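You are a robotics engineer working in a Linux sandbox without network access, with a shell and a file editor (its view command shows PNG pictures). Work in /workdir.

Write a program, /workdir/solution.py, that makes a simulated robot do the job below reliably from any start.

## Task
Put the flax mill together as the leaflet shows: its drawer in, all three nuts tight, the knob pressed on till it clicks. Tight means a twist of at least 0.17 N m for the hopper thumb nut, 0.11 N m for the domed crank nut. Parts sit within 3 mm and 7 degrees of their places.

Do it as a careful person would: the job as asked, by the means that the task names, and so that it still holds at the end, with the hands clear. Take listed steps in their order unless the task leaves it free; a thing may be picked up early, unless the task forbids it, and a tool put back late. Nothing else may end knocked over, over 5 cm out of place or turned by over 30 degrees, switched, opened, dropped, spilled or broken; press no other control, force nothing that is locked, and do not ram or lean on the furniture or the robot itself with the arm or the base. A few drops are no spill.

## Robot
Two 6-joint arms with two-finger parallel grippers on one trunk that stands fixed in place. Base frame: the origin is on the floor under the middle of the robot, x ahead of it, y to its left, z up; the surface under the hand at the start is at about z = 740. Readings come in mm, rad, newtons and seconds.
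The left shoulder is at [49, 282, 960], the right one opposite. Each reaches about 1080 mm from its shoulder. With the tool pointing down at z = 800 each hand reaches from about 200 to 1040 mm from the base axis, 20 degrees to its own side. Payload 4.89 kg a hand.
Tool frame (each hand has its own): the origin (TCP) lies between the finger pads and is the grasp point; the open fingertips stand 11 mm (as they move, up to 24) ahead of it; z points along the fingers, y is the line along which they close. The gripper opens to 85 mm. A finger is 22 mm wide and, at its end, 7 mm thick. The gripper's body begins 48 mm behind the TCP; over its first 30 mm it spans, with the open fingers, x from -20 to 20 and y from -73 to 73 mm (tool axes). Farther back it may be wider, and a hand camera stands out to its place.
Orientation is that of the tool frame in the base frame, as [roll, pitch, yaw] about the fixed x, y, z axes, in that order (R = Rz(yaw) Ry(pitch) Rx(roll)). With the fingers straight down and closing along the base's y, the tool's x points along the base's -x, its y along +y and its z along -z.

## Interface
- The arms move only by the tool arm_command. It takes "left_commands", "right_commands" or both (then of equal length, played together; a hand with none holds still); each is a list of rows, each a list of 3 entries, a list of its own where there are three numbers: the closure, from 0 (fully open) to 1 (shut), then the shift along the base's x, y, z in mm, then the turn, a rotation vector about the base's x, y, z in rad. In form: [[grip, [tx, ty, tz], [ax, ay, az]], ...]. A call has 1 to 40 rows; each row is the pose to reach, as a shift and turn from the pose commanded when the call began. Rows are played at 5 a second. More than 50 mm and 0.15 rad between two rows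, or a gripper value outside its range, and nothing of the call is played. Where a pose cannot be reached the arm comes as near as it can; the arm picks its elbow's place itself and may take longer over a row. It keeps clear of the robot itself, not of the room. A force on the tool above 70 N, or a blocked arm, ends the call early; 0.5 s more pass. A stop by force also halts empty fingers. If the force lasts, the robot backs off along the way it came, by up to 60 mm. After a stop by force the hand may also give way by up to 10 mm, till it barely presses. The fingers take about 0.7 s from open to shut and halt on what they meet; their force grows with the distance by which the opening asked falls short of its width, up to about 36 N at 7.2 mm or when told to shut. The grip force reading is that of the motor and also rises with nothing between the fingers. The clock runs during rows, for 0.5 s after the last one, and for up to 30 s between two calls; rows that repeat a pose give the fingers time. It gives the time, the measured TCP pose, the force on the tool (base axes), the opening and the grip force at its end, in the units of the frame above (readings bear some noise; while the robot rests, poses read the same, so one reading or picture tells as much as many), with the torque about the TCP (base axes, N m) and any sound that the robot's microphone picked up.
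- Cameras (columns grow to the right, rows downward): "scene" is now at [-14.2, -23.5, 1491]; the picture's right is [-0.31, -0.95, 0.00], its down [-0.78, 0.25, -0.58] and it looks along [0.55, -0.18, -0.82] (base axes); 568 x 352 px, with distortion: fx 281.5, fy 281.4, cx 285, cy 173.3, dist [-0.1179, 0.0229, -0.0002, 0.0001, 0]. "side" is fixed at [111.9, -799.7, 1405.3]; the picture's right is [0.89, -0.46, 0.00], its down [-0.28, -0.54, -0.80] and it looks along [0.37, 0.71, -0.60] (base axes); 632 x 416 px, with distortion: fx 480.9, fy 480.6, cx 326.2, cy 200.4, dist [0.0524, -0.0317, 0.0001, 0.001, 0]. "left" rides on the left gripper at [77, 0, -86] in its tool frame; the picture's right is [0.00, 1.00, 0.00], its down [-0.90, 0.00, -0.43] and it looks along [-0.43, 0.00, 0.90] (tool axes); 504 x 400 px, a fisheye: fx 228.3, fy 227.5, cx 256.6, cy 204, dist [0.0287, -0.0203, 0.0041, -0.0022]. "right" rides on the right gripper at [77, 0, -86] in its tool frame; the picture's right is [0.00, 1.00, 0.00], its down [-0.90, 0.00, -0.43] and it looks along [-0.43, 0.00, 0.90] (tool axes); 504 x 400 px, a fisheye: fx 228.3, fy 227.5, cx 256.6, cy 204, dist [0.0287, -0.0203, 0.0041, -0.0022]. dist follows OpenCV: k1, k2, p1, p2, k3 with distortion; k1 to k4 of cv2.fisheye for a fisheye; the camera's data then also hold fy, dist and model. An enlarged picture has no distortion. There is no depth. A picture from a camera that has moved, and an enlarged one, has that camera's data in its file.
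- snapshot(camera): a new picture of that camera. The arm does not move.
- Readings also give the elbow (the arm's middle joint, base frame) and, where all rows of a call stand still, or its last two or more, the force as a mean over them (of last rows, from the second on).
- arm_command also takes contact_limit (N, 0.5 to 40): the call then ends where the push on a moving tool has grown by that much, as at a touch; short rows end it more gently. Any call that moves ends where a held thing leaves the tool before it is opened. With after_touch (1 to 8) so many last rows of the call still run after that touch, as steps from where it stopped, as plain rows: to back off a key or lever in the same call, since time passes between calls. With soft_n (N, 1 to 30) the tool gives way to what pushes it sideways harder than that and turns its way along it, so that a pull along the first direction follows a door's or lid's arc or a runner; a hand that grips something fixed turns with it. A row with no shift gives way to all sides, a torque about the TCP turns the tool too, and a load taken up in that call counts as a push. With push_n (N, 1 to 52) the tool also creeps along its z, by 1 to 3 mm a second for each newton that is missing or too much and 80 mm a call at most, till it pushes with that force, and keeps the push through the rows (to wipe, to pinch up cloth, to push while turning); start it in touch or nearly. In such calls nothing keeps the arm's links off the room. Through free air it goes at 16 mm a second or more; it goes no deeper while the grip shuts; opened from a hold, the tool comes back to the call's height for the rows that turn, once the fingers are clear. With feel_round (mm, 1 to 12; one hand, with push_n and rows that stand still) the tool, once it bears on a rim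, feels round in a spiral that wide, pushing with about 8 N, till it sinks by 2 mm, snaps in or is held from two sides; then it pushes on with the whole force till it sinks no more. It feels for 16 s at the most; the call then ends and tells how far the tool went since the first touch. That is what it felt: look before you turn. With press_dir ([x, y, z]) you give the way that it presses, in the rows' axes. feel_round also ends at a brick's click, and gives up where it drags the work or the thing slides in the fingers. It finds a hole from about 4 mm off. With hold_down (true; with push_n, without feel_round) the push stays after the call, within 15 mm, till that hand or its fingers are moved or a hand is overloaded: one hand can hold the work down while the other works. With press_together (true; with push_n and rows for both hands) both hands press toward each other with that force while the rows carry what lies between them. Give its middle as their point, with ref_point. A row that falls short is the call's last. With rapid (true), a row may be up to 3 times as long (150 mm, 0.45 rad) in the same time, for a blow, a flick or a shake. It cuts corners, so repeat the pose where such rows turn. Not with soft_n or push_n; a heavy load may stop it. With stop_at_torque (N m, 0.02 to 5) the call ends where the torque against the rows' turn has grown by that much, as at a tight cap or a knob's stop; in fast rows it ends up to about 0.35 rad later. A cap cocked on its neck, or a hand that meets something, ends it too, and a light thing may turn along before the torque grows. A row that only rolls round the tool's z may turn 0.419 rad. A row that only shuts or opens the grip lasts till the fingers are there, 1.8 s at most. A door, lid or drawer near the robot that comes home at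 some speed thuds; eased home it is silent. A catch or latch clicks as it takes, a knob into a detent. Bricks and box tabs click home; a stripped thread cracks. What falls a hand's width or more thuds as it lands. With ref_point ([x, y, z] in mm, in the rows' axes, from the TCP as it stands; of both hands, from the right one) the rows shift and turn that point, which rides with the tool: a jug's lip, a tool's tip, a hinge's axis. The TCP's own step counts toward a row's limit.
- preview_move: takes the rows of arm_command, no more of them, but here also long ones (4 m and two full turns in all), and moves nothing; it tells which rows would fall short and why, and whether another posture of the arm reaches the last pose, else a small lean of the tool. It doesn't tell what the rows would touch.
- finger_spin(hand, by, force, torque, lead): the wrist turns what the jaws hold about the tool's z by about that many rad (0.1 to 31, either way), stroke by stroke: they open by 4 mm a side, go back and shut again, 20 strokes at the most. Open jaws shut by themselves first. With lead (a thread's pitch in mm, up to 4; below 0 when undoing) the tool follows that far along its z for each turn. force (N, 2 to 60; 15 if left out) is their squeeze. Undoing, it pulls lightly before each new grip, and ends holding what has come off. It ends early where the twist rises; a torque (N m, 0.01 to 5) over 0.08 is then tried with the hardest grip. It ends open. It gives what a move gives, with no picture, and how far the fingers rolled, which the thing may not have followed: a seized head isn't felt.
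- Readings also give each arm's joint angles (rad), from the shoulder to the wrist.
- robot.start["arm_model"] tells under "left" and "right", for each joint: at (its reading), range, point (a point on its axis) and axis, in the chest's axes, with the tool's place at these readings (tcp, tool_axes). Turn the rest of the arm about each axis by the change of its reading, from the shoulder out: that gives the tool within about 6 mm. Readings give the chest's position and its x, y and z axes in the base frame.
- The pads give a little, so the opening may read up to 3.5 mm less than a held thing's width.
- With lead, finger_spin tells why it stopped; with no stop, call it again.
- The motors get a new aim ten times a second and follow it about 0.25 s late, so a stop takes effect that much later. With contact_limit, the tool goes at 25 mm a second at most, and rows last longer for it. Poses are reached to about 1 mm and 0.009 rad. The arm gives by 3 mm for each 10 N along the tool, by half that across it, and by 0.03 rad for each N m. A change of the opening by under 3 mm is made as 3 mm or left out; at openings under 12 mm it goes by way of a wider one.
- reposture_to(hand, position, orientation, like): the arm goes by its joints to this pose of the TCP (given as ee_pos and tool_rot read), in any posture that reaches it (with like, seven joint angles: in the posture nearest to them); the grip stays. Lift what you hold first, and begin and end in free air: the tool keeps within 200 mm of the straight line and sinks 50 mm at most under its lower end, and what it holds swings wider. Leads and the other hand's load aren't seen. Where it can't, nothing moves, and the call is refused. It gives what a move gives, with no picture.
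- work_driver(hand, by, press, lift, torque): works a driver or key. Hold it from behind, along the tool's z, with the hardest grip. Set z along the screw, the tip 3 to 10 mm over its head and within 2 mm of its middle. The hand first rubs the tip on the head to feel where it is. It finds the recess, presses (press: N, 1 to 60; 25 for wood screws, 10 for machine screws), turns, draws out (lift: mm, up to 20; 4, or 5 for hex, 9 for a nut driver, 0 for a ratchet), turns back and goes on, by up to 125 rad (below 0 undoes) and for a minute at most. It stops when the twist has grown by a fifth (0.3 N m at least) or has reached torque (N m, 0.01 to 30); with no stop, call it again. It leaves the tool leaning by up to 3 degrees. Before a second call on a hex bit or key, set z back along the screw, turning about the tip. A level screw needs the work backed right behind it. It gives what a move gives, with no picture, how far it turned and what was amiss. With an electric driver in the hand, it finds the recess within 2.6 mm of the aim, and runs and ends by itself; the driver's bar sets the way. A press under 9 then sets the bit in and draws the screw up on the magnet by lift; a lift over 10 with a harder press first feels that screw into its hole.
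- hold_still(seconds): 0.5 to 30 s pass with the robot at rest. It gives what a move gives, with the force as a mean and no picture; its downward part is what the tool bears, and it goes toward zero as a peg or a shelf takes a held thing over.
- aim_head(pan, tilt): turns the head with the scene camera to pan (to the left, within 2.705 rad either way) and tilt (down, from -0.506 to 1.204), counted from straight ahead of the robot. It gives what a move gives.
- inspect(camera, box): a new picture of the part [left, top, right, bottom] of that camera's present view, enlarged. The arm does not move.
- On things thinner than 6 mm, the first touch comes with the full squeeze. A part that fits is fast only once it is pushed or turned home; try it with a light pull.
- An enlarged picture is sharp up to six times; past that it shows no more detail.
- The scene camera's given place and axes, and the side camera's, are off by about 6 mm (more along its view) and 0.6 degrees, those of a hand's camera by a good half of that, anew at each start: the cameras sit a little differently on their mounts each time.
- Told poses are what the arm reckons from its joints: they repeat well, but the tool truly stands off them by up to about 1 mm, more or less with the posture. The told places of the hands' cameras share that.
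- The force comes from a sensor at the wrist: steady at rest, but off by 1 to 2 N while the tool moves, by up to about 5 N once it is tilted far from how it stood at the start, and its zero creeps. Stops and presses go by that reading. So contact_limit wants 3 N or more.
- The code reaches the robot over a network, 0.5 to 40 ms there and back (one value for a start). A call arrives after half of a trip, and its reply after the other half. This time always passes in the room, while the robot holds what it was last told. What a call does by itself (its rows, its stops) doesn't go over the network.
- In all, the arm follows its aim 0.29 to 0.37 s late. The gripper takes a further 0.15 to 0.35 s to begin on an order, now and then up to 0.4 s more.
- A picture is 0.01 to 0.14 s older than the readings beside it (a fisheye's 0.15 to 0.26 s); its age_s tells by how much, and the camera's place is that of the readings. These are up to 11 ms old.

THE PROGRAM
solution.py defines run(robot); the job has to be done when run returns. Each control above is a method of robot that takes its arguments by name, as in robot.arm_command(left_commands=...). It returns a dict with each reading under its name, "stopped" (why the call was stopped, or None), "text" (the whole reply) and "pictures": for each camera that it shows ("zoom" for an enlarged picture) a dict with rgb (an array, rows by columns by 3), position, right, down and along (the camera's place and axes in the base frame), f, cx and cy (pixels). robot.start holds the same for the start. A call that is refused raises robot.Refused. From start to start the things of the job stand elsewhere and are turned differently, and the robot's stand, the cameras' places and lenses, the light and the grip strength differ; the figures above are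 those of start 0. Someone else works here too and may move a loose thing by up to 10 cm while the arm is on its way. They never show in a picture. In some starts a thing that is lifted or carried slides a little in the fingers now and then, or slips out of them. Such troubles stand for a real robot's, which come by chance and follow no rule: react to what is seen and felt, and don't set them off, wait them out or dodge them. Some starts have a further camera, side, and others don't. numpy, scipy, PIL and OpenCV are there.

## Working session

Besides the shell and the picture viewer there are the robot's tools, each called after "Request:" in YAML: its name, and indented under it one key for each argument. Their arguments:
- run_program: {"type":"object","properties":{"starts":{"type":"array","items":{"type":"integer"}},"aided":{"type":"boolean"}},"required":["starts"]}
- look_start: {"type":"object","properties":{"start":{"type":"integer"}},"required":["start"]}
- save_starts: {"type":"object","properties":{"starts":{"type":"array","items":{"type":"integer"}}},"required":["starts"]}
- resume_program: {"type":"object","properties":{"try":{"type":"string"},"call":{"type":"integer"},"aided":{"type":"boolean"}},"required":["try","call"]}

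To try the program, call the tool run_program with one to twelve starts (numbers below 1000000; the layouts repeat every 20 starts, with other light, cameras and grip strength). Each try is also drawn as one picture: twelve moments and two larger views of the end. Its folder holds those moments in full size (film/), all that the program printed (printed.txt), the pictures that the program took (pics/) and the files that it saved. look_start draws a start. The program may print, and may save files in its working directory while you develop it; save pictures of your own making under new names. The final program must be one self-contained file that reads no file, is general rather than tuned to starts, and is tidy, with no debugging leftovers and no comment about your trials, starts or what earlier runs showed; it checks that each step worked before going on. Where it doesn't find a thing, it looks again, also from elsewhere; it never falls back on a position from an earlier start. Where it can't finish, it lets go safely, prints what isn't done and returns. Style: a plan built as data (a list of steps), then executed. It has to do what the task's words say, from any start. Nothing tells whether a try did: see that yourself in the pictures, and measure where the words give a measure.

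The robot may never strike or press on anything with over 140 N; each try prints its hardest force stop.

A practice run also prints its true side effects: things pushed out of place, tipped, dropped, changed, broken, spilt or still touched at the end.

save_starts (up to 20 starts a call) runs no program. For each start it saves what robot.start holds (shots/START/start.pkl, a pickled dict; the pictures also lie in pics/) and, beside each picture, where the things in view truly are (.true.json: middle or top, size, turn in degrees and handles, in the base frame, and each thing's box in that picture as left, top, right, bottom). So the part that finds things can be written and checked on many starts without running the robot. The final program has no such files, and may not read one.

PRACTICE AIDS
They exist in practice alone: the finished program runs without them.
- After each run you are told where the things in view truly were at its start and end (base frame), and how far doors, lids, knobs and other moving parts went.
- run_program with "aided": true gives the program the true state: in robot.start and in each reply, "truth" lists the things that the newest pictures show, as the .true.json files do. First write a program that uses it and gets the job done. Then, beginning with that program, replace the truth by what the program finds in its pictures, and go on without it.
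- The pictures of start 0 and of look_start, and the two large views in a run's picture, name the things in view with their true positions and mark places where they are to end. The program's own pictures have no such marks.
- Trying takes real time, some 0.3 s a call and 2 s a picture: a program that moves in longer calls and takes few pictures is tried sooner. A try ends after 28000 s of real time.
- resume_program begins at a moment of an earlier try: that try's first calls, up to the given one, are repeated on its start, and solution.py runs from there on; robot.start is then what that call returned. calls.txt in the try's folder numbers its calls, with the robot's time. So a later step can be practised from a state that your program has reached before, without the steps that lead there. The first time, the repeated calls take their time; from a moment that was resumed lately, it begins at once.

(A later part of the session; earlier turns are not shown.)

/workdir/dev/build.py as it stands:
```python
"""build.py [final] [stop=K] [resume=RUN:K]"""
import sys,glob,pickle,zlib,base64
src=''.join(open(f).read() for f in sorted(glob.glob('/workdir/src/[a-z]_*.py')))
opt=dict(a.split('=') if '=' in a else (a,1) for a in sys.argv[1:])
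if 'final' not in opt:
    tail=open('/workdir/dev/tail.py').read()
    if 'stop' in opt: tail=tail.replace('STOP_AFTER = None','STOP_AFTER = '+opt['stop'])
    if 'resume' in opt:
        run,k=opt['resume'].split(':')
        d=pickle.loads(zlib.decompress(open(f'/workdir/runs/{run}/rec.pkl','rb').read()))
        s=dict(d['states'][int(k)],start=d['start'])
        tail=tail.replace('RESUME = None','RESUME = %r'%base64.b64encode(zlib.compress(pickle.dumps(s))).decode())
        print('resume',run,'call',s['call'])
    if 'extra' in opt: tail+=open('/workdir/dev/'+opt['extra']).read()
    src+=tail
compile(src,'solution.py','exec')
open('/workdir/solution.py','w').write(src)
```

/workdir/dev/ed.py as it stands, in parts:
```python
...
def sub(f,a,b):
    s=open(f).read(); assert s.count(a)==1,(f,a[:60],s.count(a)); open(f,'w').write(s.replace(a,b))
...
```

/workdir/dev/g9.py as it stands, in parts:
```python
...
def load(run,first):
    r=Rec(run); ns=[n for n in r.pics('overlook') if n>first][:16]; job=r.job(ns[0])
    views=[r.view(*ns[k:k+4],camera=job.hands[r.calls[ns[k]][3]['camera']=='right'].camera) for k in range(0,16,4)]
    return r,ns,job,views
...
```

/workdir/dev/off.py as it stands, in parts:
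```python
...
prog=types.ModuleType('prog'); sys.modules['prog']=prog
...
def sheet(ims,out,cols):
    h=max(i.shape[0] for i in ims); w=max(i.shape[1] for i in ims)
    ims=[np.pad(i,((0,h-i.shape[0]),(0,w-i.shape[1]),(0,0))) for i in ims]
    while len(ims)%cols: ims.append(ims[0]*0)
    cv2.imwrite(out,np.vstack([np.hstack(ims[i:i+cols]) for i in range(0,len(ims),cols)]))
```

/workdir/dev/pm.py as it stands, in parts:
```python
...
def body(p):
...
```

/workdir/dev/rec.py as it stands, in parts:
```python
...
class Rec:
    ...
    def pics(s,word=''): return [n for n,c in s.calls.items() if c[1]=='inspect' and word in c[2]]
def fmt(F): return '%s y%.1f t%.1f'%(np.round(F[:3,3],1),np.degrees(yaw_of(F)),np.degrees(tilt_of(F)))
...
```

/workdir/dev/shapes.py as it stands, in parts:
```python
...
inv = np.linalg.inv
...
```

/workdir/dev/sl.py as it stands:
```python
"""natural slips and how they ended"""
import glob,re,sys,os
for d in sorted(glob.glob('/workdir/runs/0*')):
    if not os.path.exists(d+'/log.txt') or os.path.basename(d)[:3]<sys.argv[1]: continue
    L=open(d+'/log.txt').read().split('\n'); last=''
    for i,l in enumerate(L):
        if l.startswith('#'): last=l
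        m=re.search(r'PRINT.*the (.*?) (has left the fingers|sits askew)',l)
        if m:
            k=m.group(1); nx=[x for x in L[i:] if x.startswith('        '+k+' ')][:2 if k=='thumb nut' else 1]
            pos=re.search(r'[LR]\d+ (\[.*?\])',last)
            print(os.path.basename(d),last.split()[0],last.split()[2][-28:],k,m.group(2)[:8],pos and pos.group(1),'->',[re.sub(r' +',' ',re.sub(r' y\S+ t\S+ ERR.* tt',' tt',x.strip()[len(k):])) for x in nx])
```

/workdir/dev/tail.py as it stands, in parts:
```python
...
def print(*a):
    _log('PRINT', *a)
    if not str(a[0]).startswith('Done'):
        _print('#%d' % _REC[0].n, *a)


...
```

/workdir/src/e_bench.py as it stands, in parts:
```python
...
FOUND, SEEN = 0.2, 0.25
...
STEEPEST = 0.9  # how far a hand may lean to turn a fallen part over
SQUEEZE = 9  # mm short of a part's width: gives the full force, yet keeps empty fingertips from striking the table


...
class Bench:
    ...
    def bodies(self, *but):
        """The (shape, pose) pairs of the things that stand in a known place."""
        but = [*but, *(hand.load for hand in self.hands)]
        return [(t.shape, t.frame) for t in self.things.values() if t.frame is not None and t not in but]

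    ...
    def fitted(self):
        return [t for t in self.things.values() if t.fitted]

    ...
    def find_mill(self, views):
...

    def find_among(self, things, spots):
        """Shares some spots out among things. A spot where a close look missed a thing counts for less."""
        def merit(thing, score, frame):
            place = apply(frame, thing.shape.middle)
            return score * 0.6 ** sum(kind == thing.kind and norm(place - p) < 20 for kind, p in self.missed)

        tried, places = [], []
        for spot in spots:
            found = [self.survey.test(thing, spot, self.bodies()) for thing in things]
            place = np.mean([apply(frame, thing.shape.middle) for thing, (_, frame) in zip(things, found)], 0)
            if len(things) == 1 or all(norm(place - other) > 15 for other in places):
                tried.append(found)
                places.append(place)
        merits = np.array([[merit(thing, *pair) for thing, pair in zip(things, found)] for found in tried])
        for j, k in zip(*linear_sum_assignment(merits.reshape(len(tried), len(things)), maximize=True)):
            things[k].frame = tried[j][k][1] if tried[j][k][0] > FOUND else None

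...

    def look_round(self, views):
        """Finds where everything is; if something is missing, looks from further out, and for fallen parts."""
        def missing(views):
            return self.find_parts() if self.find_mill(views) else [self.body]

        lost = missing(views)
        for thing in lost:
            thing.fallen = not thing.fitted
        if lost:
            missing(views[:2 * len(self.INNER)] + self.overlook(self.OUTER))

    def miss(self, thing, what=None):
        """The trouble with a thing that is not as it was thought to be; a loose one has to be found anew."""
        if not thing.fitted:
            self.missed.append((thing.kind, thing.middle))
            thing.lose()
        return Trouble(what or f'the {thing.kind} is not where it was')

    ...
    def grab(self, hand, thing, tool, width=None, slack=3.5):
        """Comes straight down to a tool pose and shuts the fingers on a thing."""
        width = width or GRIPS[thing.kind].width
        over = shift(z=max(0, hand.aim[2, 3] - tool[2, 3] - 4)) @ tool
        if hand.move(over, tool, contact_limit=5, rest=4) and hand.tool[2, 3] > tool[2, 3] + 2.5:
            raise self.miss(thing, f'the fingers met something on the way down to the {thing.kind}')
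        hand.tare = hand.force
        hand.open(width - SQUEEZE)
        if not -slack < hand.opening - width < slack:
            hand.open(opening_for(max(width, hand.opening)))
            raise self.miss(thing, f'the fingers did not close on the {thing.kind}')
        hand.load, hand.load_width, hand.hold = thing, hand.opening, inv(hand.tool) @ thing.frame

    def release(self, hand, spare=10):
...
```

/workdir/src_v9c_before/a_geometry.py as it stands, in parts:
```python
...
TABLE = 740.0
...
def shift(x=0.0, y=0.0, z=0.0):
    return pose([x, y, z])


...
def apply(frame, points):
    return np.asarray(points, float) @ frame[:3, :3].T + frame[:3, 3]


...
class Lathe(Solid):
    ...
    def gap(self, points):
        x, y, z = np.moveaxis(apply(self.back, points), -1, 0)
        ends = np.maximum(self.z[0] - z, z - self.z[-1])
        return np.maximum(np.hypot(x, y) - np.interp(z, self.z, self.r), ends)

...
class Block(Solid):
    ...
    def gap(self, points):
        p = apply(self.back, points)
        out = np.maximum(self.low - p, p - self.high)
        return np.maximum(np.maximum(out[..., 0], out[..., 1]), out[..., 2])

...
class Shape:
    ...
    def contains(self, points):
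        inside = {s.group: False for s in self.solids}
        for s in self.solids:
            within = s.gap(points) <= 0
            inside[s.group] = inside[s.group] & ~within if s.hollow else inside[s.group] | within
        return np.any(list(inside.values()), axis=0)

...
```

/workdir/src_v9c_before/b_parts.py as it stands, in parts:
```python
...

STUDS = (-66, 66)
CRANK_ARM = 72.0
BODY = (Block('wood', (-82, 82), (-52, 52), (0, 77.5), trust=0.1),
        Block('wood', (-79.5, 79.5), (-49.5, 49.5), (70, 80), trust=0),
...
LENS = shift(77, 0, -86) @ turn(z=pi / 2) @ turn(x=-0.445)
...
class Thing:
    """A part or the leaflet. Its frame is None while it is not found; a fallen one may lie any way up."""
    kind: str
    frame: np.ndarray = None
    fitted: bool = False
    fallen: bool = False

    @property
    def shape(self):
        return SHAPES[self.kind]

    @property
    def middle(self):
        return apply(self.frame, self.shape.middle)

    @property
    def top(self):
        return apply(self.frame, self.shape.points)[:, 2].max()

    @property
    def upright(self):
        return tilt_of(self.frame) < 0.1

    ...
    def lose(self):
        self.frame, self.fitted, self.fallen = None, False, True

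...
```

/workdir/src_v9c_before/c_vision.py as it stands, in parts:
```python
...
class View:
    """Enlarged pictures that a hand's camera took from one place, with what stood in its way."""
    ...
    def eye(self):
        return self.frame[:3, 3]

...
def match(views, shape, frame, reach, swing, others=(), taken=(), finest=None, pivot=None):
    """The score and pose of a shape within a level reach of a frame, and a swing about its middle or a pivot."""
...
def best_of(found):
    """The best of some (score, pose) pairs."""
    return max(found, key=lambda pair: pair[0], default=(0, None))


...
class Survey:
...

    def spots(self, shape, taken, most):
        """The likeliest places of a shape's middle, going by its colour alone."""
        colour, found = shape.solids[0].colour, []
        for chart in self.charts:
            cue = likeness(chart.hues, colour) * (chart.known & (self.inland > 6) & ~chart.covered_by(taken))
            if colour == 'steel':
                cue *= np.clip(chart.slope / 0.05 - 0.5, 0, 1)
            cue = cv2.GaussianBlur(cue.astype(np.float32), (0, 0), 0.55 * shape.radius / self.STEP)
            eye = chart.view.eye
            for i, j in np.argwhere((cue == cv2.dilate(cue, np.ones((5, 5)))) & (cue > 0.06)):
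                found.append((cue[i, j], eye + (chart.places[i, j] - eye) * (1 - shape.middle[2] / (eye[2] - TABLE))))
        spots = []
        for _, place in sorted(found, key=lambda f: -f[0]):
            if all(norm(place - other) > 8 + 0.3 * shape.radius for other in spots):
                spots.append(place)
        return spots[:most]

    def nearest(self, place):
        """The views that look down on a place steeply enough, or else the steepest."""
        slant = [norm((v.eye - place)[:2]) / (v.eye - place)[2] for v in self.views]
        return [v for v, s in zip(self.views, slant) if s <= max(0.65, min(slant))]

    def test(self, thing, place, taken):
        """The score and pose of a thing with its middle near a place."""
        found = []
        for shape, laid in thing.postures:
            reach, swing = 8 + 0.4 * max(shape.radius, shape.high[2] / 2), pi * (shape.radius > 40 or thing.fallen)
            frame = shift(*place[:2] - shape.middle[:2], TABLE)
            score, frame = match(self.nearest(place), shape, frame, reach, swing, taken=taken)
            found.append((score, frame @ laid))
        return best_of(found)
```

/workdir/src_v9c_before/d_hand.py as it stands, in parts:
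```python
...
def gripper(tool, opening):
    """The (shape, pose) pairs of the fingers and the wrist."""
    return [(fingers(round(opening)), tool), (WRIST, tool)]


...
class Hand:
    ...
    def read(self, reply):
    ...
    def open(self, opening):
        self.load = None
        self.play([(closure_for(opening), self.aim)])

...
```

```bash
cd /workdir/dev; python3 sl.py 020 | cut -c1-230; cd ..; grep -c . runs/050_start1015/calls.txt; grep -n "" runs/050_start1015/calls.txt | awk '{print}' | sed -n '1,2p'; python3 - <<'E'
# find the survey bursts (start_afresh) to locate the drop moments
for s in (1015,1016,1018,1021,1022):
    L=[l.split() for l in open(f'/workdir/runs/050_start{s}/calls.txt')]
    out=[]
    i=0
    while i<len(L):
        j=i
        while j<len(L) and L[j][3]=='inspect': j+=1
        if j-i>=8: out.append((L[i][0],L[i][1]))
        i=max(j,i+1)
    print(s,out)
E
```

```text
020_start13 #202 lower>sight_load spindle sits ask None -> [' [ 661.1 149.6 1079.4] tt0']
020_start19 #235 inspect_host>travel crank has left [336.1   7.8 953.2] -> [' [ 386.8 -109.2 740. ] tt169']
020_start9 #102 lower>sight_load spindle sits ask None -> [' [ 654.1 -149.6 1074.4] tt3']
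020_start9 #267 inspect_host>travel domed nut has left [ 640.  -171.6  959.2] -> [' [ 791.9 -461.2 740. ] tt180']
027_start19 #144 inspect_host>travel hopper has left [513.9 315.2 844. ] -> [' [523.1 324.7 740. ] tt0']
027_start20 #49 inspect_host>travel drawer has left [468.1 157.2 892.1] -> [' [410.5 156.6 740. ] tt0']
027_start20 #229 inspect_host>travel thumb nut has left [518.3  19.3 954.3] -> [' [ 604.4 -175.9 826. ] tt0', ' [522.5 23.5 740. ] tt0']
027_start22 #293 inspect_host>travel domed nut has left [ 322.  -140.   817.4] -> [' [ 359.6 -153.3 751.9] tt90']
027_start22 #574 move_aside>put_down>travel domed nut has left [385.  -33.5 963.2] -> [' [ 453. -146.8 740. ] tt0']
027_start25 #389 inspect_host>travel cover has left [ 390.  -226.2  937.6] -> [' [ 392.9 -218.7 740. ] tt0']
027_start30 #268 inspect_host>travel crank has left [373.9  31.9 816.1] -> [' [362.6 46.5 740. ] tt0']
027_start9 #73 inspect_host>travel ring has left [761.3 185.  898.5] -> [' [756.6 200.1 740. ] tt0']
027_start9 #190 inspect_host>travel hopper has left [668.7 234.3 844.6] -> [' [672.2 305.7 740. ] tt0']
029_start11 #49 _run>drop>travel domed nut has left [ 584.3 -231.4  888.3] -> [' [ 627.6 -369.5 751.9] tt90']
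032_start43 #182 inspect_host>travel thumb nut has left [ 622.8 -250.8  818.9] -> [' [ 625.2 -261.7 740. ] tt0', ' [ 678.6 -177.1 740. ] tt0']
032_start43 #463 inspect_host>travel collar has left [ 542.5 -256.3  816.7] -> [' [868.8 128.4 753.2] tt0']
032_start53 #213 inspect_host>travel hopper has left [574.4 216.2 844.5] -> [' [577. 244.9 740. ] tt0']
032_start53 #579 inspect_host>travel collar has left [399.6  80.6 817. ] -> [' [417.3 100.3 740. ] tt0']
032_start55 #524 inspect_host>travel cover has left [ 602.1 -132.2  948.1] -> [' [ 645.8 -225.9 740. ] tt0']
038_start62 #333 inspect_host>travel cover has left [ 572.  -135.5  948.3] -> [' [ 581.9 -208.9 740. ] tt0']
038_start70 #252 inspect_host>travel thumb nut has left [ 640.8 -172.7  878. ] -> [' [498.1 -82.7 825.9] tt0', ' [ 650.2 -172.9 744.7] tt45']
038_start70 #405 ower>sight_load>look_at_load cover sits ask None -> [' [459.7 39.7 740. ] tt0']
038_start70 #527 inspect_host>travel crank has left [489.8   9.4 952.6] -> [' [450.2 17. 740. ] tt0']
044_start101 #88 inspect_host>travel drawer has left [454.6 190.2 891.7] -> [' [462.6 221.9 740. ] tt0']
044_start102 #711 inspect_host>travel collar has left [416.2 121.6 852.7] -> [' [415.9 117.9 740. ] tt0']
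044_start91 #69 m>move_aside>put_down>travel spindle has left [694.2  12.1 904.5] -> [' [694.2 13.6 740. ] tt0']
044_start92 #148 inspect_host>travel spindle has left [337.1  16.2 919.6] -> [' [336.7 15.1 740. ] tt0']
044_start99 #228 inspect_host>travel thumb nut has left [ 570.7 -205.4  818.9] -> [' [433.1 174.3 824. ] tt0', ' [ 595.9 -207.6 740. ] tt0']
1182
1:1 0.0 s preview_move
2:2 2.0 s arm_command
1015 [('5', '5.1'), ('17', '10.0'), ('209', '261.3'), ('221', '266.3'), ('505', '831.2'), ('517', '836.2'), ('529', '854.1'), ('541', '860.2'), ('569', '899.4'), ('581', '904.3'), ('593', '910.0'), ('605', '916.2'), ('617', '945.1'), ('629', '951.2'), ('657', '993.7'), ('669', '998.7'), ('681', '1004.4'), ('693', '1010.6'), ('705', '1040.3'), ('717', '1046.5'), ('745', '1089.3'), ('757', '1094.3'), ('769', '1100.0'), ('781', '1106.2'), ('793', '1139.5'), ('805', '1145.7'), ('833', '1193.9'), ('845', '1198.9'), ('857', '1204.7'), ('869', '1210.8'), ('881', '1243.9'), ('893', '1250.0'), ('921', '1295.1'), ('933', '1300.1'), ('945', '1305.9'), ('957', '1312.0'), ('969', '1341.7'), ('981', '1347.9'), ('1009', '1391.8'), ('1021', '1396.8'), ('1033', '1402.5'), ('1045', '1408.7'), ('1057', '1438.4'), ('1069', '1444.5'), ('1097', '1488.1'), ('1109', '1493.2'), ('1121', '1499.0'), ('1133', '1505.1'), ('1145', '1535.5'), ('1157', '1541.7')]
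1016 [('5', '4.7'), ('17', '9.8'), ('143', '177.0'), ('155', '182.0'), ('207', '265.5'), ('219', '270.6'), ('231', '276.4'), ('243', '282.6'), ('321', '403.8'), ('333', '408.8'), ('464', '698.1'), ('476', '703.1'), ('625', '1003.2'), ('637', '1008.2'), ('700', '1121.6'), ('712', '1126.6'), ('724', '1132.5'), ('736', '1138.7'), ('824', '1302.0'), ('836', '1307.1'), ('848', '1312.9'), ('860', '1319.2')]
1018 [('5', '5.6'), ('17', '10.7'), ('191', '239.6'), ('203', '244.8')]
1021 [('5', '4.9'), ('17', '9.8'), ('350', '592.5'), ('362', '597.5'), ('511', '795.9'), ('523', '800.8')]
1022 [('5', '4.9'), ('17', '10.0'), ('78', '110.5'), ('90', '115.5'), ('444', '718.7'), ('456', '723.8'), ('492', '781.4'), ('504', '786.4'), ('516', '792.3'), ('528', '798.6'), ('540', '825.5'), ('552', '831.9'), ('580', '876.0'), ('592', '881.1'), ('604', '886.9'), ('616', '893.2'), ('628', '925.7'), ('640', '932.0'), ('668', '972.1'), ('680', '977.2'), ('692', '983.1'), ('704', '989.3'), ('716', '1015.9'), ('728', '1022.1'), ('756', '1065.8'), ('768', '1070.9'), ('780', '1076.8'), ('792', '1083.0'), ('804', '1110.0'), ('816', '1116.3'), ('844', '1160.1'), ('856', '1165.2'), ('868', '1171.1'), ('880', '1177.4'), ('892', '1208.6'), ('904', '1214.9'), ('932', '1263.2'), ('944', '1268.3'), ('956', '1274.2'), ('968', '1280.4'), ('980', '1310.1'), ('992', '1316.4'), ('1020', '1363.2'), ('1032', '1368.3'), ('1044', '1374.3'), ('1056', '1380.7'), ('1068', '1408.4'), ('1080', '1414.7')]
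```

```bash
cd /workdir; cp solution.py dev/solution_final_1d75.py; sed -n 478,506p runs/050_start1015/calls.txt | tr '\n' ';'; echo; sed -n 415,446p runs/050_start1022/calls.txt | tr '\n' ';'; printf '\nSQUEEZE = 85\n' > dev/x_full.py; python3 dev/build.py extra=x_full.py; tail -3 solution.py
```

```text
478 803.6 s arm_command;479 803.7 s preview_move;480 803.7 s preview_move;481 809.1 s arm_command;482 809.1 s inspect;483 809.2 s preview_move;484 809.2 s preview_move;485 811.8 s arm_command;486 811.8 s inspect;487 811.9 s preview_move;488 814.7 s arm_command;489 816.7 s arm_command;490 816.7 s inspect;491 817.0 s preview_move;492 821.1 s arm_command;493 821.1 s preview_move;494 822.5 s arm_command;495 822.5 s preview_move;496 823.3 s arm_command;497 823.4 s preview_move;498 824.1 s arm_command;499 824.2 s preview_move;500 825.0 s arm_command;501 825.0 s preview_move;502 828.0 s arm_command;503 828.0 s preview_move;504 831.2 s arm_command;505 831.2 s inspect;506 831.2 s inspect;
415 692.8 s preview_move;416 695.0 s arm_command;417 695.1 s inspect;418 695.2 s preview_move;419 695.3 s preview_move;420 697.9 s arm_command;421 697.9 s inspect;422 698.1 s preview_move;423 698.1 s preview_move;424 701.1 s arm_command;425 701.1 s inspect;426 701.2 s preview_move;427 703.7 s arm_command;428 705.2 s arm_command;429 705.2 s inspect;430 705.6 s preview_move;431 709.0 s arm_command;432 709.0 s preview_move;433 709.8 s arm_command;434 709.8 s preview_move;435 710.7 s arm_command;436 710.7 s preview_move;437 711.5 s arm_command;438 711.5 s preview_move;439 712.4 s arm_command;440 712.4 s preview_move;441 715.4 s arm_command;442 715.5 s preview_move;443 718.7 s arm_command;444 718.7 s inspect;445 718.7 s inspect;446 718.8 s inspect;        open('rec.pkl', 'wb').write(zlib.compress(pickle.dumps({'calls':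 _CALLS, 'states': states, 'start': start})))

SQUEEZE = 85
```

Request:
run_program:
  starts: [1015,1016,1022]
  aided: true

```text
start 1015: the program ran to its end; ended at 1131 s after 701 calls; force stops 0; side effects: none; picture: runs/051_start1015/film.png
truly, at the start (base frame, mm): mill body middle [532.0, -62.0, 789.0], turned -34.0 degrees; burr ring middle [448.0, 84.0, 751.0], turned -175.0 degrees; burr spindle middle [445.0, -181.0, 792.0], turned -87.0 degrees; mill hopper middle [678.0, 261.0, 766.0], turned -121.0 degrees; flanged bush middle [385.0, -33.0, 751.0], turned 7.0 degrees; hopper cover middle [640.0, -214.0, 744.0], turned 89.0 degrees; spacer collar middle [587.0, 91.0, 745.0], turned 74.0 degrees; mill crank middle [419.0, -381.0, 752.0], turned 35.0 degrees; meal drawer middle [421.0, 242.0, 761.0], turned 62.0 degrees; hopper thumb nut middle [555.0, -403.0, 747.0], turned -41.0 degrees; hopper thumb nut middle [580.0, -191.0, 747.0], turned 159.0 degrees; domed crank nut middle [448.0, -272.0, 749.0], turned 95.0 degrees; crank knob middle [514.0, -286.0, 756.0], turned 85.0 degrees; leaflet middle [824.0, -167.0, 873.0], turned -92.0 degrees
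truly, at the end (base frame, mm): mill body middle [532.0, -63.0, 789.0], turned -33.0 degrees; burr ring middle [532.0, -63.0, 819.0], turned 148.0 degrees; burr spindle middle [532.0, -63.0, 860.0], turned 58.0 degrees; mill hopper middle [532.0, -63.0, 846.0], turned -33.0 degrees; flanged bush middle [532.0, -63.0, 871.0], turned -161.0 degrees; hopper cover middle [532.0, -63.0, 876.0], turned 95.0 degrees; spacer collar middle [533.0, -63.0, 888.0], turned 48.0 degrees; mill crank middle [564.0, -83.0, 903.0], turned -32.0 degrees; meal drawer middle [521.0, -79.0, 773.0], turned -33.0 degrees; hopper thumb nut middle [477.0, -27.0, 833.0], turned -70.0 degrees; hopper thumb nut middle [587.0, -99.0, 833.0], turned 175.0 degrees; domed crank nut middle [533.0, -64.0, 911.0], turned 77.0 degrees; crank knob middle [595.0, -103.0, 913.0], turned 111.0 degrees
#176 Trying to put the hopper on: the hopper has left the fingers.
#345 Trying to put the flanged bush in: the bush has left the fingers.
#478 Trying to put the spacer collar on: the collar has left the fingers.
last step 20 calls 701 clock 1131.3 MB 287

start 1016: the program ran to its end; ended at 936 s after 542 calls; force stops 0; side effects: none; picture: runs/051_start1016/film.png
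truly, at the start (base frame, mm): mill body middle [532.0, -128.0, 789.0], turned -74.0 degrees; burr ring middle [433.0, 194.0, 751.0], turned 148.0 degrees; burr spindle middle [561.0, 32.0, 792.0], turned -166.0 degrees; mill hopper middle [415.0, 350.0, 766.0], turned -170.0 degrees; flanged bush middle [644.0, -308.0, 751.0], turned 12.0 degrees; hopper cover middle [475.0, 49.0, 744.0], turned 96.0 degrees; spacer collar middle [572.0, 103.0, 745.0], turned -78.0 degrees; mill crank middle [674.0, -40.0, 752.0], turned -77.0 degrees; meal drawer middle [600.0, 272.0, 761.0], turned -161.0 degrees; hopper thumb nut middle [377.0, -97.0, 747.0], turned 100.0 degrees; hopper thumb nut middle [412.0, -318.0, 747.0], turned -67.0 degrees; domed crank nut middle [486.0, -333.0, 749.0], turned 177.0 degrees; crank knob middle [436.0, 125.0, 756.0], turned 172.0 degrees; leaflet middle [823.0, -53.0, 873.0], turned -86.0 degrees
truly, at the end (base frame, mm): mill body middle [531.0, -129.0, 789.0], turned -74.0 degrees; burr ring middle [532.0, -128.0, 819.0], turned 107.0 degrees; burr spindle middle [531.0, -128.0, 860.0], turned 17.0 degrees; mill hopper middle [531.0, -128.0, 846.0], turned 106.0 degrees; flanged bush middle [530.0, -128.0, 871.0], turned 35.0 degrees; hopper cover middle [530.0, -127.0, 876.0], turned 23.0 degrees; spacer collar middle [530.0, -128.0, 888.0], turned -85.0 degrees; mill crank middle [541.0, -164.0, 903.0], turned -73.0 degrees; meal drawer middle [512.0, -134.0, 773.0], turned -74.0 degrees; hopper thumb nut middle [512.0, -65.0, 833.0], turned -2.0 degrees; hopper thumb nut middle [549.0, -192.0, 833.0], turned -73.0 degrees; domed crank nut middle [531.0, -129.0, 911.0], turned 152.0 degrees; crank knob middle [552.0, -198.0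, 914.0], turned 149.0 degrees
last step 20 calls 542 clock 935.7 MB 256

start 1022: the program ran to its end; ended at 1054 s after 658 calls; force stops 0; side effects: none; picture: runs/051_start1022/film.png
truly, at the start (base frame, mm): mill body middle [542.0, -43.0, 789.0], turned -101.0 degrees; burr ring middle [342.0, 68.0, 751.0], turned 4.0 degrees; burr spindle middle [323.0, 243.0, 792.0], turned -47.0 degrees; mill hopper middle [558.0, 248.0, 766.0], turned 116.0 degrees; flanged bush middle [370.0, -117.0, 751.0], turned 85.0 degrees; hopper cover middle [592.0, -298.0, 744.0], turned -55.0 degrees; spacer collar middle [416.0, 120.0, 745.0], turned 174.0 degrees; mill crank middle [333.0, -293.0, 752.0], turned 96.0 degrees; meal drawer middle [403.0, 237.0, 761.0], turned 179.0 degrees; hopper thumb nut middle [391.0, -234.0, 747.0], turned 118.0 degrees; hopper thumb nut middle [382.0, -393.0, 747.0], turned 95.0 degrees; domed crank nut middle [361.0, -38.0, 749.0], turned -177.0 degrees; crank knob middle [407.0, -2.0, 756.0], turned -78.0 degrees; leaflet middle [767.0, -179.0, 873.0], turned -93.0 degrees
truly, at the end (base frame, mm): mill body middle [542.0, -43.0, 789.0], turned -100.0 degrees; burr ring middle [542.0, -44.0, 819.0], turned -100.0 degrees; burr spindle middle [542.0, -43.0, 861.0], turned 81.0 degrees; mill hopper middle [543.0, -43.0, 846.0], turned 80.0 degrees; flanged bush middle [542.0, -43.0, 872.0], turned 97.0 degrees; hopper cover middle [542.0, -43.0, 876.0], turned -42.0 degrees; spacer collar middle [542.0, -44.0, 888.0], turned 127.0 degrees; mill crank middle [536.0, -81.0, 903.0], turned -99.0 degrees; meal drawer middle [522.0, -39.0, 773.0], turned -100.0 degrees; hopper thumb nut middle [530.0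, -108.0, 833.0], turned 0.0 degrees; hopper thumb nut middle [553.0, 22.0, 833.0], turned -170.0 degrees; domed crank nut middle [542.0, -45.0, 911.0], turned 102.0 degrees; crank knob middle [530.0, -117.0, 912.0], turned -150.0 degrees
#65 Trying to start the drawer in its slot: the fingers did not close on the knob.
#433 Trying to put the spacer collar on: the collar has left the fingers.
last step 20 calls 658 clock 1054.2 MB 270
```

```bash
cd /workdir; cp dev/solution_final_33a7.py solution.py; cat dev/rec.py; cat dev/off.py | head -60; cat dev/ed.py; ls runs/050_start1022/pics | grep json | sed -n '95,175p' | tr '\n' ' '; nproc
```

```text
from off import *
import zlib,os
from PIL import Image
class FakeRobot:
    Refused=Exception
    def __init__(s,start): s.start=dict(start,text=start.get('text',''))
class Rec:
    def __init__(s,run):
        s.dir='/workdir/runs/'+run; d=pickle.loads(zlib.decompress(open(s.dir+'/rec.pkl','rb').read()))
        s.calls={c[0]:c for c in d['calls']}; s.states=d['states']; s.start=d['start']
        s.files=dict(zip(s.pics()[::-1],sorted(glob.glob(s.dir+'/pics/*_zoom.png'),key=lambda f:-int(os.path.basename(f).split('_')[0]))))
    def job(s,n):
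        st=s.calls[n][5]; job=Job(FakeRobot(s.start))
        for k,d in st['things'].items(): vars(job.things[k]).update(pickle.loads(pickle.dumps(d)))
        for h,d in zip(job.hands,st['hands']):
            vars(h).update({k:v for k,v in d.items() if k[0]!='_'}); h.load=job.things.get(d['_load']); vars(h.camera).update(pickle.loads(pickle.dumps(d['_cam'])))
        vars(job).update(st["job"]); job.turner=next((h for h in job.hands if h.side==st.get("turner")),None)
        return job
    def pic(s,n):
        return dict(s.calls[n][4]['pictures']['zoom'],rgb=np.array(Image.open(s.files[n]).convert('RGB')))
    def view(s,*ns,with_load=True,camera=None):
        job=s.job(ns[0]); hand=job.hands[s.calls[ns[0]][3]['camera']=='right']
        v=View(camera or hand.camera,[s.pic(n) for n in ns],hand.hiders(hand.tool,with_load)); v.job=job; v.hand=hand; v.n=ns[0]
        return v
    def truth(s,n,kind,near=None):
        t=s.calls[n][4].get('truth') or []; t=t.get('things',t) if isinstance(t,dict) else t
        Fs=[tframe(x)[1] for x in t if NAME.get(x['name'])==kind]
        if not Fs: return None
        return min(Fs,key=lambda F:apart(F,near)) if near is not None else Fs[0]
    def pics(s,word=''): return [n for n,c in s.calls.items() if c[1]=='inspect' and word in c[2]]
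def fmt(F): return '%s y%.1f t%.1f'%(np.round(F[:3,3],1),np.degrees(yaw_of(F)),np.degrees(tilt_of(F)))
def label(im,t): cv2.putText(im,str(t),(4,16),0,0.55,(0,255,255),1,cv2.LINE_AA); return im
import sys,glob,pickle,time,json,os,types
sys.path.insert(0,'/workdir/dev')
src=''.join(open(f).read() for f in sorted(glob.glob('/workdir/'+os.environ.get('SRC','src')+'/[a-z]_*.py')))
prog=types.ModuleType('prog'); sys.modules['prog']=prog
exec(compile(src,'prog','exec'),prog.__dict__)
from prog import *
from layouts import layout
np.set_printoptions(precision=2,suppress=True,linewidth=170)
NAME={'mill body':'body','meal drawer':'drawer','burr ring':'ring','burr spindle':'spindle','mill hopper':'hopper','flanged bush':'bush','hopper cover':'cover','spacer collar':'collar','mill crank':'crank','hopper thumb nut':'thumb nut','domed crank nut':'domed nut','crank knob':'knob','leaflet':'leaflet'}
OFF={'crank':shift(-35.3),'drawer':shift(y=-32),'leaflet':turn(z=pi/2)@shift(-96.5)}
def tframe(t):
    k=NAME[t['name']]
    return k,pose(t['centre'][:2]+[t['foot_top_z'][0]],np.radians(t['yaw']))@OFF.get(k,np.eye(4))
def truth(s): return [tframe(t) for t in layout(s%20) if t['name'] in NAME]
def pview(cam,*files):
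    ds=[pickle.load(open('/workdir/runs/'+f+'.pkl','rb')) for f in files]; d=ds[0]
    v=View(cam,[d['pic'] for d in ds],[(fingers(round(d.get('open',85))),pose(d['p'],rot=d['R']))]); v.d=d
    return v
def overlay(v,bodies,S=1.0,k=0,others=None):
    p=v.pictures[k]
    im=cv2.resize((255*(p['rgb'][...,::-1]/255.)**0.8).astype(np.uint8),None,fx=S,fy=S,interpolation=cv2.INTER_CUBIC)
    for sh,F in bodies:
        P,_,_=v.edges(sh,F,[b for b in (bodies if others is None else others) if b[1] is not F]); q=apply(inv(v.frame),P)
        for u in q[:,:2]/q[:,2:]*p['f']+[p['cx'],p['cy']]:
            if abs(u).max()<3000: cv2.circle(im,tuple(int(k) for k in np.round(((u+0.5)*S-0.5)*16)),14,(0,0,255),-1,cv2.LINE_AA,4)
    return im
def sheet(ims,out,cols):
    h=max(i.shape[0] for i in ims); w=max(i.shape[1] for i in ims)
    ims=[np.pad(i,((0,h-i.shape[0]),(0,w-i.shape[1]),(0,0))) for i in ims]
    while len(ims)%cols: ims.append(ims[0]*0)
    cv2.imwrite(out,np.vstack([np.hstack(ims[i:i+cols]) for i in range(0,len(ims),cols)]))
A,B,C,D,E,F=[f'/workdir/src/{x}.py' for x in ('a_geometry','b_parts','c_vision','d_hand','e_bench','f_job')]
T='/workdir/dev/tail.py'
def sub(f,a,b):
    s=open(f).read(); assert s.count(a)==1,(f,a[:60],s.count(a)); open(f,'w').write(s.replace(a,b))
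def cut(f,a,z,b):
    """replace from a up to (not including) z"""
    s=open(f).read(); assert s.count(a)==1,(f,a[:60],s.count(a)); i=s.index(a); j=s.index(z,i+1); open(f,'w').write(s[:i]+b+s[j:])
1091_zoom.json 1092_zoom.json 1093_zoom.json 1094_zoom.json 1095_zoom.json 1096_zoom.json 109_zoom.json 1101_zoom.json 1102_zoom.json 1103_zoom.json 1104_zoom.json 1105_zoom.json 1106_zoom.json 1107_zoom.json 1108_zoom.json 110_zoom.json 1113_zoom.json 1114_zoom.json 1115_zoom.json 1116_zoom.json 1117_zoom.json 1118_zoom.json 1119_zoom.json 111_zoom.json 1120_zoom.json 1125_zoom.json 1126_zoom.json 1127_zoom.json 1128_zoom.json 1129_zoom.json 112_zoom.json 1130_zoom.json 1131_zoom.json 1132_zoom.json 1138_zoom.json 1139_zoom.json 1140_zoom.json 1141_zoom.json 1142_zoom.json 1143_zoom.json 1144_zoom.json 1145_zoom.json 1150_zoom.json 1153_zoom.json 118_zoom.json 122_zoom.json 126_zoom.json 129_zoom.json 148_zoom.json 152_zoom.json 174_zoom.json 178_zoom.json 182_zoom.json 186_zoom.json 191_zoom.json 209_zoom.json 215_zoom.json 220_zoom.json 224_zoom.json 227_zoom.json 231_zoom.json 237_zoom.json 243_zoom.json 248_zoom.json 252_zoom.json 255_zoom.json 258_zoom.json 265_zoom.json 269_zoom.json 273_zoom.json 278_zoom.json 281_zoom.json 284_zoom.json 291_zoom.json 297_zoom.json 301_zoom.json 306_zoom.json 309_zoom.json 312_zoom.json 369_zoom.json 373_zoom.json 2
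```

```bash
cd /workdir/dev; cat > ed1.py <<'E'
from ed import *
sub(E,'''SQUEEZE = 9  # mm short of a part's width: gives the full force, yet keeps empty fingertips from striking the table
''','')
sub(E,'''        """Comes straight down to a tool pose and shuts the fingers on a thing."""''',
'''        """Comes straight down to a tool pose and shuts the fingers on a thing.

        They shut fully only once they feel it: their tips advance as they close, and would strike the table."""''')
sub(E,'''        hand.open(width - SQUEEZE)
''','''        hand.open(width - 8)
''')
sub(E,'''            raise self.miss(thing, f'the fingers did not close on the {thing.kind}')
''','''            raise self.miss(thing, f'the fingers did not close on the {thing.kind}')
        hand.open(0)
''')

sub(B,'''STUDS = (-66, 66)
''','''STUDS = (-66, 66)
LEDGES = [TABLE + z for z in (80, 85, 132, 141)]  # the tops of the body, the hopper's bar, its rim and the cover
''')
sub(B,'''    @property
    def upright(self):''','''    @property
    def floor(self):
        """The height of what it lies on."""
        foot = apply(self.frame, self.shape.points)[:, 2].min()
        return min(TABLE, *LEDGES, key=lambda z: abs(z - foot))

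    @property
    def upright(self):''')

sub(C,'''    def spots(self, shape, taken, most):
        """The likeliest places of a shape's middle, going by its colour alone."""
        colour, found = shape.solids[0].colour, []
''','''    def spots(self, shape, taken, most, floor=TABLE):
        """The likeliest places of the middle of a shape that lies at some height, going by its colour alone."""
        colour, rise, found = shape.solids[0].colour, floor - TABLE + shape.middle[2], []
''')
sub(C,'''(1 - shape.middle[2] / (eye[2] - TABLE))''','''(1 - rise / (eye[2] - TABLE))''')
sub(C,'''    def test(self, thing, place, taken):''','''    def test(self, thing, place, taken, floor=TABLE, others=()):''')
sub(C,'''shape.middle[:2], TABLE)
            score, frame = match(self.nearest(place), shape, frame, reach, swing, taken=taken)''','''shape.middle[:2], floor)
            score, frame = match(self.nearest(place), shape, frame, reach, swing, others, taken)''')
E
python3 ed1.py; cat ../runs/050_start1022/pics/1091_zoom.json; ls ../runs/050_start1022/pics/*.png | sed 's/.*\///; s/_zoom.png//' | sort -n | tr '\n' ' '; grep -c inspect ../runs/050_start1022/calls.txt
```

```text
{"position": [583.8, 149.1, 1277.3], "right": [0.0017, 1.0, 0.0003], "down": [0.903, -0.0016, 0.4298], "along": [0.4298, -0.0005, -0.903], "f": 423.9, "cx": 67.4, "cy": 626.1, "age_s": 0.22}000_left.png 000_right.png 000_scene.png 000_side.png 005 006 007 008 009 011 012 013 018 019 021 022 023 024 025 026 032 036 039 043 049 052 056 060 064 068 092 093 094 095 096 097 098 099 105 106 107 108 109 110 111 112 118 122 126 129 148 152 174 178 182 186 191 209 215 220 224 227 231 237 243 248 252 255 258 265 269 273 278 281 284 291 297 301 306 309 312 369 373 377 380 384 414 418 422 425 426 429 436 440 444 448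 451 452 455 462 466 470 474 489 490 491 492 493 494 495 496 501 502 503 504 505 506 507 508 514 517 520 523 539 540 541 542 543 544 545 546 551 552 553 554 555 556 557 558 563 564 565 566 567 568 569 570 575 576 577 578 579 580 581 582 588 589 590 591 592 593 594 595 600 601 602 603 604 605 606 607 612 615 629 630 631 632 633 634 635 636 641 642 643 644 645 646 647 648 653 654 655 656 657 658 659 660 665 666 667 668 669 670 671 672 678 679 680 681 682 683 684 685 690 691 692 693 694 695 696 697 702 705 719 720 721 722 723 724 725 726 731 732 733 734 735 736 737 738 743 744 745 746 747 748 749 750 755 756 757 758 759 760 761 762 767 768 769 770 771 772 773 774 780 781 782 783 784 785 786 787 792 795 808 809 810 811 812 813 814 815 820 821 822 823 824 825 826 827 833 834 835 836 837 838 839 840 845 846 847 848 849 850 851 852 857 858 859 860 861 862 863 864 869 870 871 872 873 874 875 876 882 885 898 899 900 901 902 903 904 905 910 911 912 913 914 915 916 917 922 923 924 925 926 927 928 929 934 935 936 937 938 939 940 941 947 948 949 950 951 952 953 954 959 960 961 962 963 964 965 966 971 974 987 988 989 990 991 992 993 994 1000 1001 1002 1003 1004 1005 1006 1007 1012 1013 1014 1015 1016 1017 1018 1019 1024 1025 1026 1027 1028 1029 1030 1031 1036 1037 1038 1039 1040 1041 1042 1043 1048 1049 1050 1051 1052 1053 1054 1055 1061 1064 1077 1078 1079 1080 1081 1082 1083 1084 1089 1090 1091 1092 1093 1094 1095 1096 1101 1102 1103 1104 1105 1106 1107 1108 1113 1114 1115 1116 1117 1118 1119 1120 1125 1126 1127 1128 1129 1130 1131 1132 1138 1139 1140 1141 1142 1143 1144 1145 1150 1153 469
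```

```bash
cd /workdir/dev; cat > ed2.py <<'E'
from ed import *
sub(E,'''    def find_among(self, things, spots):
        """Shares some spots out among things. A spot where a close look missed a thing counts for less."""
        def merit(thing, score, frame):
            place = apply(frame, thing.shape.middle)
            return score * 0.6 ** sum(kind == thing.kind and norm(place - p) < 20 for kind, p in self.missed)

        tried, places = [], []
''','''    def credit(self, thing, score, frame):
        """A score, lessened for each time that a close look missed the thing in that place."""
        place = apply(frame, thing.shape.middle)
        return score * 0.6 ** sum(kind == thing.kind and norm(place - p) < 20 for kind, p in self.missed)

    def find_among(self, things, spots):
        """Shares some spots on the table out among things."""
        tried, places = [], []
''')
sub(E,'''np.array([[merit(thing, *pair) for thing, pair in zip(things, found)] for found in tried])''','''np.array([[self.credit(thing, *pair) for thing, pair in zip(things, found)] for found in tried])''')
sub(E,'''    def look_round(self, views):''','''    def find_on_mill(self, thing):
        """Looks for a lost part on the mill's ledges, in poses that rest on the mill without cutting into it."""
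        def sunk(frame, depth):
            return mill.contains(apply(back @ shift(z=-depth) @ frame, thing.shape.points)).mean()

        mill, back, found = self.mill(), inv(self.body.frame), []
        for floor in LEDGES:
            spots = self.survey.spots(thing.shape, self.bodies(*self.fitted()), None, floor)
            spots = [(x, y, z) for x, y, z in spots if mill.gap(apply(back, [[x, y, floor]]), 8) < 4]
            for spot in spots[:10]:
                score, frame = self.survey.test(thing, np.array(spot), (), floor, self.bodies())
                if sunk(frame, -1.5) < 0.08 and sunk(frame, 3) > 0:
                    found.append((self.credit(thing, score, frame), frame))
        score, frame = best_of(found)
        thing.frame = frame if score > FOUND else None

    def look_round(self, views):''')
E
python3 ed2.py; cat > om1.py <<'E'
from rec import *
r=Rec('051_start1022')
n=min(k for k in r.pics() if k>r.states[12]['call'])
job=r.job(n)
D='/workdir/runs/050_start1022/pics/'
def pic(k):
    d=json.load(open(D+'%03d_zoom.json'%k)); d['rgb']=np.array(Image.open(D+'%03d_zoom.png'%k).convert('RGB')); return d
def view(ks):
    ps=[pic(k) for k in ks]
    h=job.hands[int(ps[0]['position'][1]<0)]
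    v=View(h.camera,ps,[]); tool=v.told@inv(LENS); v.hiders=gripper(tool,85)[:1]
    return v
ks=[*range(539,547),*range(551,559),*range(563,571),*range(575,583)]
views=[view(ks[i:i+4]) for i in range(0,32,4)]
print([np.round(v.eye) for v in views])
print(job.find_mill(views),fmt(job.body.frame))
col=job.things['collar']; col.lose()
t=time.time()
bo=prog.best_of
def b(found):
    found=list(found)
    if len(found)>2: print(sorted([(round(s,2),fmt(inv(job.body.frame)@f)) for s,f in found])[::-1][:8])
    return bo(found)
prog.best_of=b
job.find_on_mill(col); print(time.time()-t, col.frame is not None and fmt(col.frame))
for k in ('thumb nut','bush','cover','crank','knob','domed nut'):
    th=Thing(k,fallen=True); t=time.time(); prog.best_of=bo; job.find_on_mill(th); print(k,round(time.time()-t),th.frame is not None and fmt(inv(job.body.frame)@th.frame))
ims=[cv2.resize(pic(k)['rgb'][...,::-1],(330,330)) for k in (514,517,520,523)]
sheet(ims,'/workdir/pics/om1.png',4)
E
python3 om1.py
```

```text
Still running in the background as job /tmp/bash_jobs.1000/1a8675cce107 (pid 21266).
```

```bash
cat /tmp/bash_jobs.1000/1a8675cce107/stdout /tmp/bash_jobs.1000/1a8675cce107/stderr; ps aux | grep om1 | head; uptime
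```

```text
agent    21292  0.0  0.0   4320  2668 ?        S    20:11   0:00 grep om1
 20:11:32 up 18:01,  0 users,  load average: 1.00, 0.91, 0.63
```

```bash
kill -- -$(cat /tmp/bash_jobs.1000/1a8675cce107/pid); cd /workdir/dev; python3 - <<'E'
s=open('om1.py').read()
i=s.index('for k in (\'thumb nut\'')
j=s.index('ims=[')
open('om1.py','w').write(s[:i]+s[j:])
E
timeout 200 python3 -u -m cProfile -o /tmp/p.out om1.py; python3 -c "
import pstats; pstats.Stats('/tmp/p.out').sort_stats('cumtime').print_stats(14)" | tail -22 | cut -c1-150
```

```text
[array([ 444.,  236., 1275.]), array([ 446., -238., 1273.]), array([ 584.,  146., 1275.]), array([ 586., -149., 1272.]), array([ 644.,  426., 1275.]), array([ 646., -430., 1273.]), array([ 344.,  426., 1275.]), array([ 346., -429., 1273.])]
True [540.6 -42.  740. ] y-101.3 t0.0
[(0.3, '[-42.5  -8.8  85. ] y101.3 t0.0'), (0.3, '[-42.3  -9.2  85. ] y101.3 t0.0'), (0.15, '[-43.2  15.   93.2] y-90.8 t90.0'), (0.13, '[-44.4  14.3  98.2] y-93.0 t90.0'), (0.1, '[ -7.3 -39.1 154.2] y83.0 t90.0'), (0.09, '[-11.6 -38.5 145.2] y82.5 t90.0'), (0.08, '[-23.3  -2.1 141. ] y101.3 t0.0'), (0.07, '[50.5 23.  98.2] y-92.2 t90.0')]
36.739741802215576 [540.3   1.5 825. ] y-0.0 t0.0
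         11191879 function calls (11174691 primitive calls) in 56.559 seconds

   Ordered by: cumulative time
   List reduced from 2805 to 14 due to restriction <14>

   ncalls  tottime  percall  cumtime  percall filename:lineno(function)
    536/1    0.005    0.000   56.560   56.560 {built-in method builtins.exec}
        1    0.000    0.000   56.560   56.560 om1.py:1(<module>)
       48    0.004    0.000   54.127    1.128 prog:697(match)
       98    7.790    0.079   54.060    0.552 prog:605(scan)
     6112    0.077    0.000   42.902    0.007 prog:560(edges)
     6112   10.644    0.002   41.160    0.007 prog:221(visible)
        1    0.002    0.002   36.740   36.740 prog:1223(find_on_mill)
       23    0.001    0.000   35.794    1.556 prog:783(test)
        1    0.000    0.000   18.923   18.923 prog:1171(find_mill)
    87809    6.245    0.000   14.522    0.000 prog:195(near)
    20912    0.494    0.000   13.866    0.001 prog:188(contains)
    96979    4.059    0.000    9.953    0.000 prog:111(gap)
   359113    9.874    0.000    9.874    0.000 {method 'reduce' of 'numpy.ufunc' objects}
```

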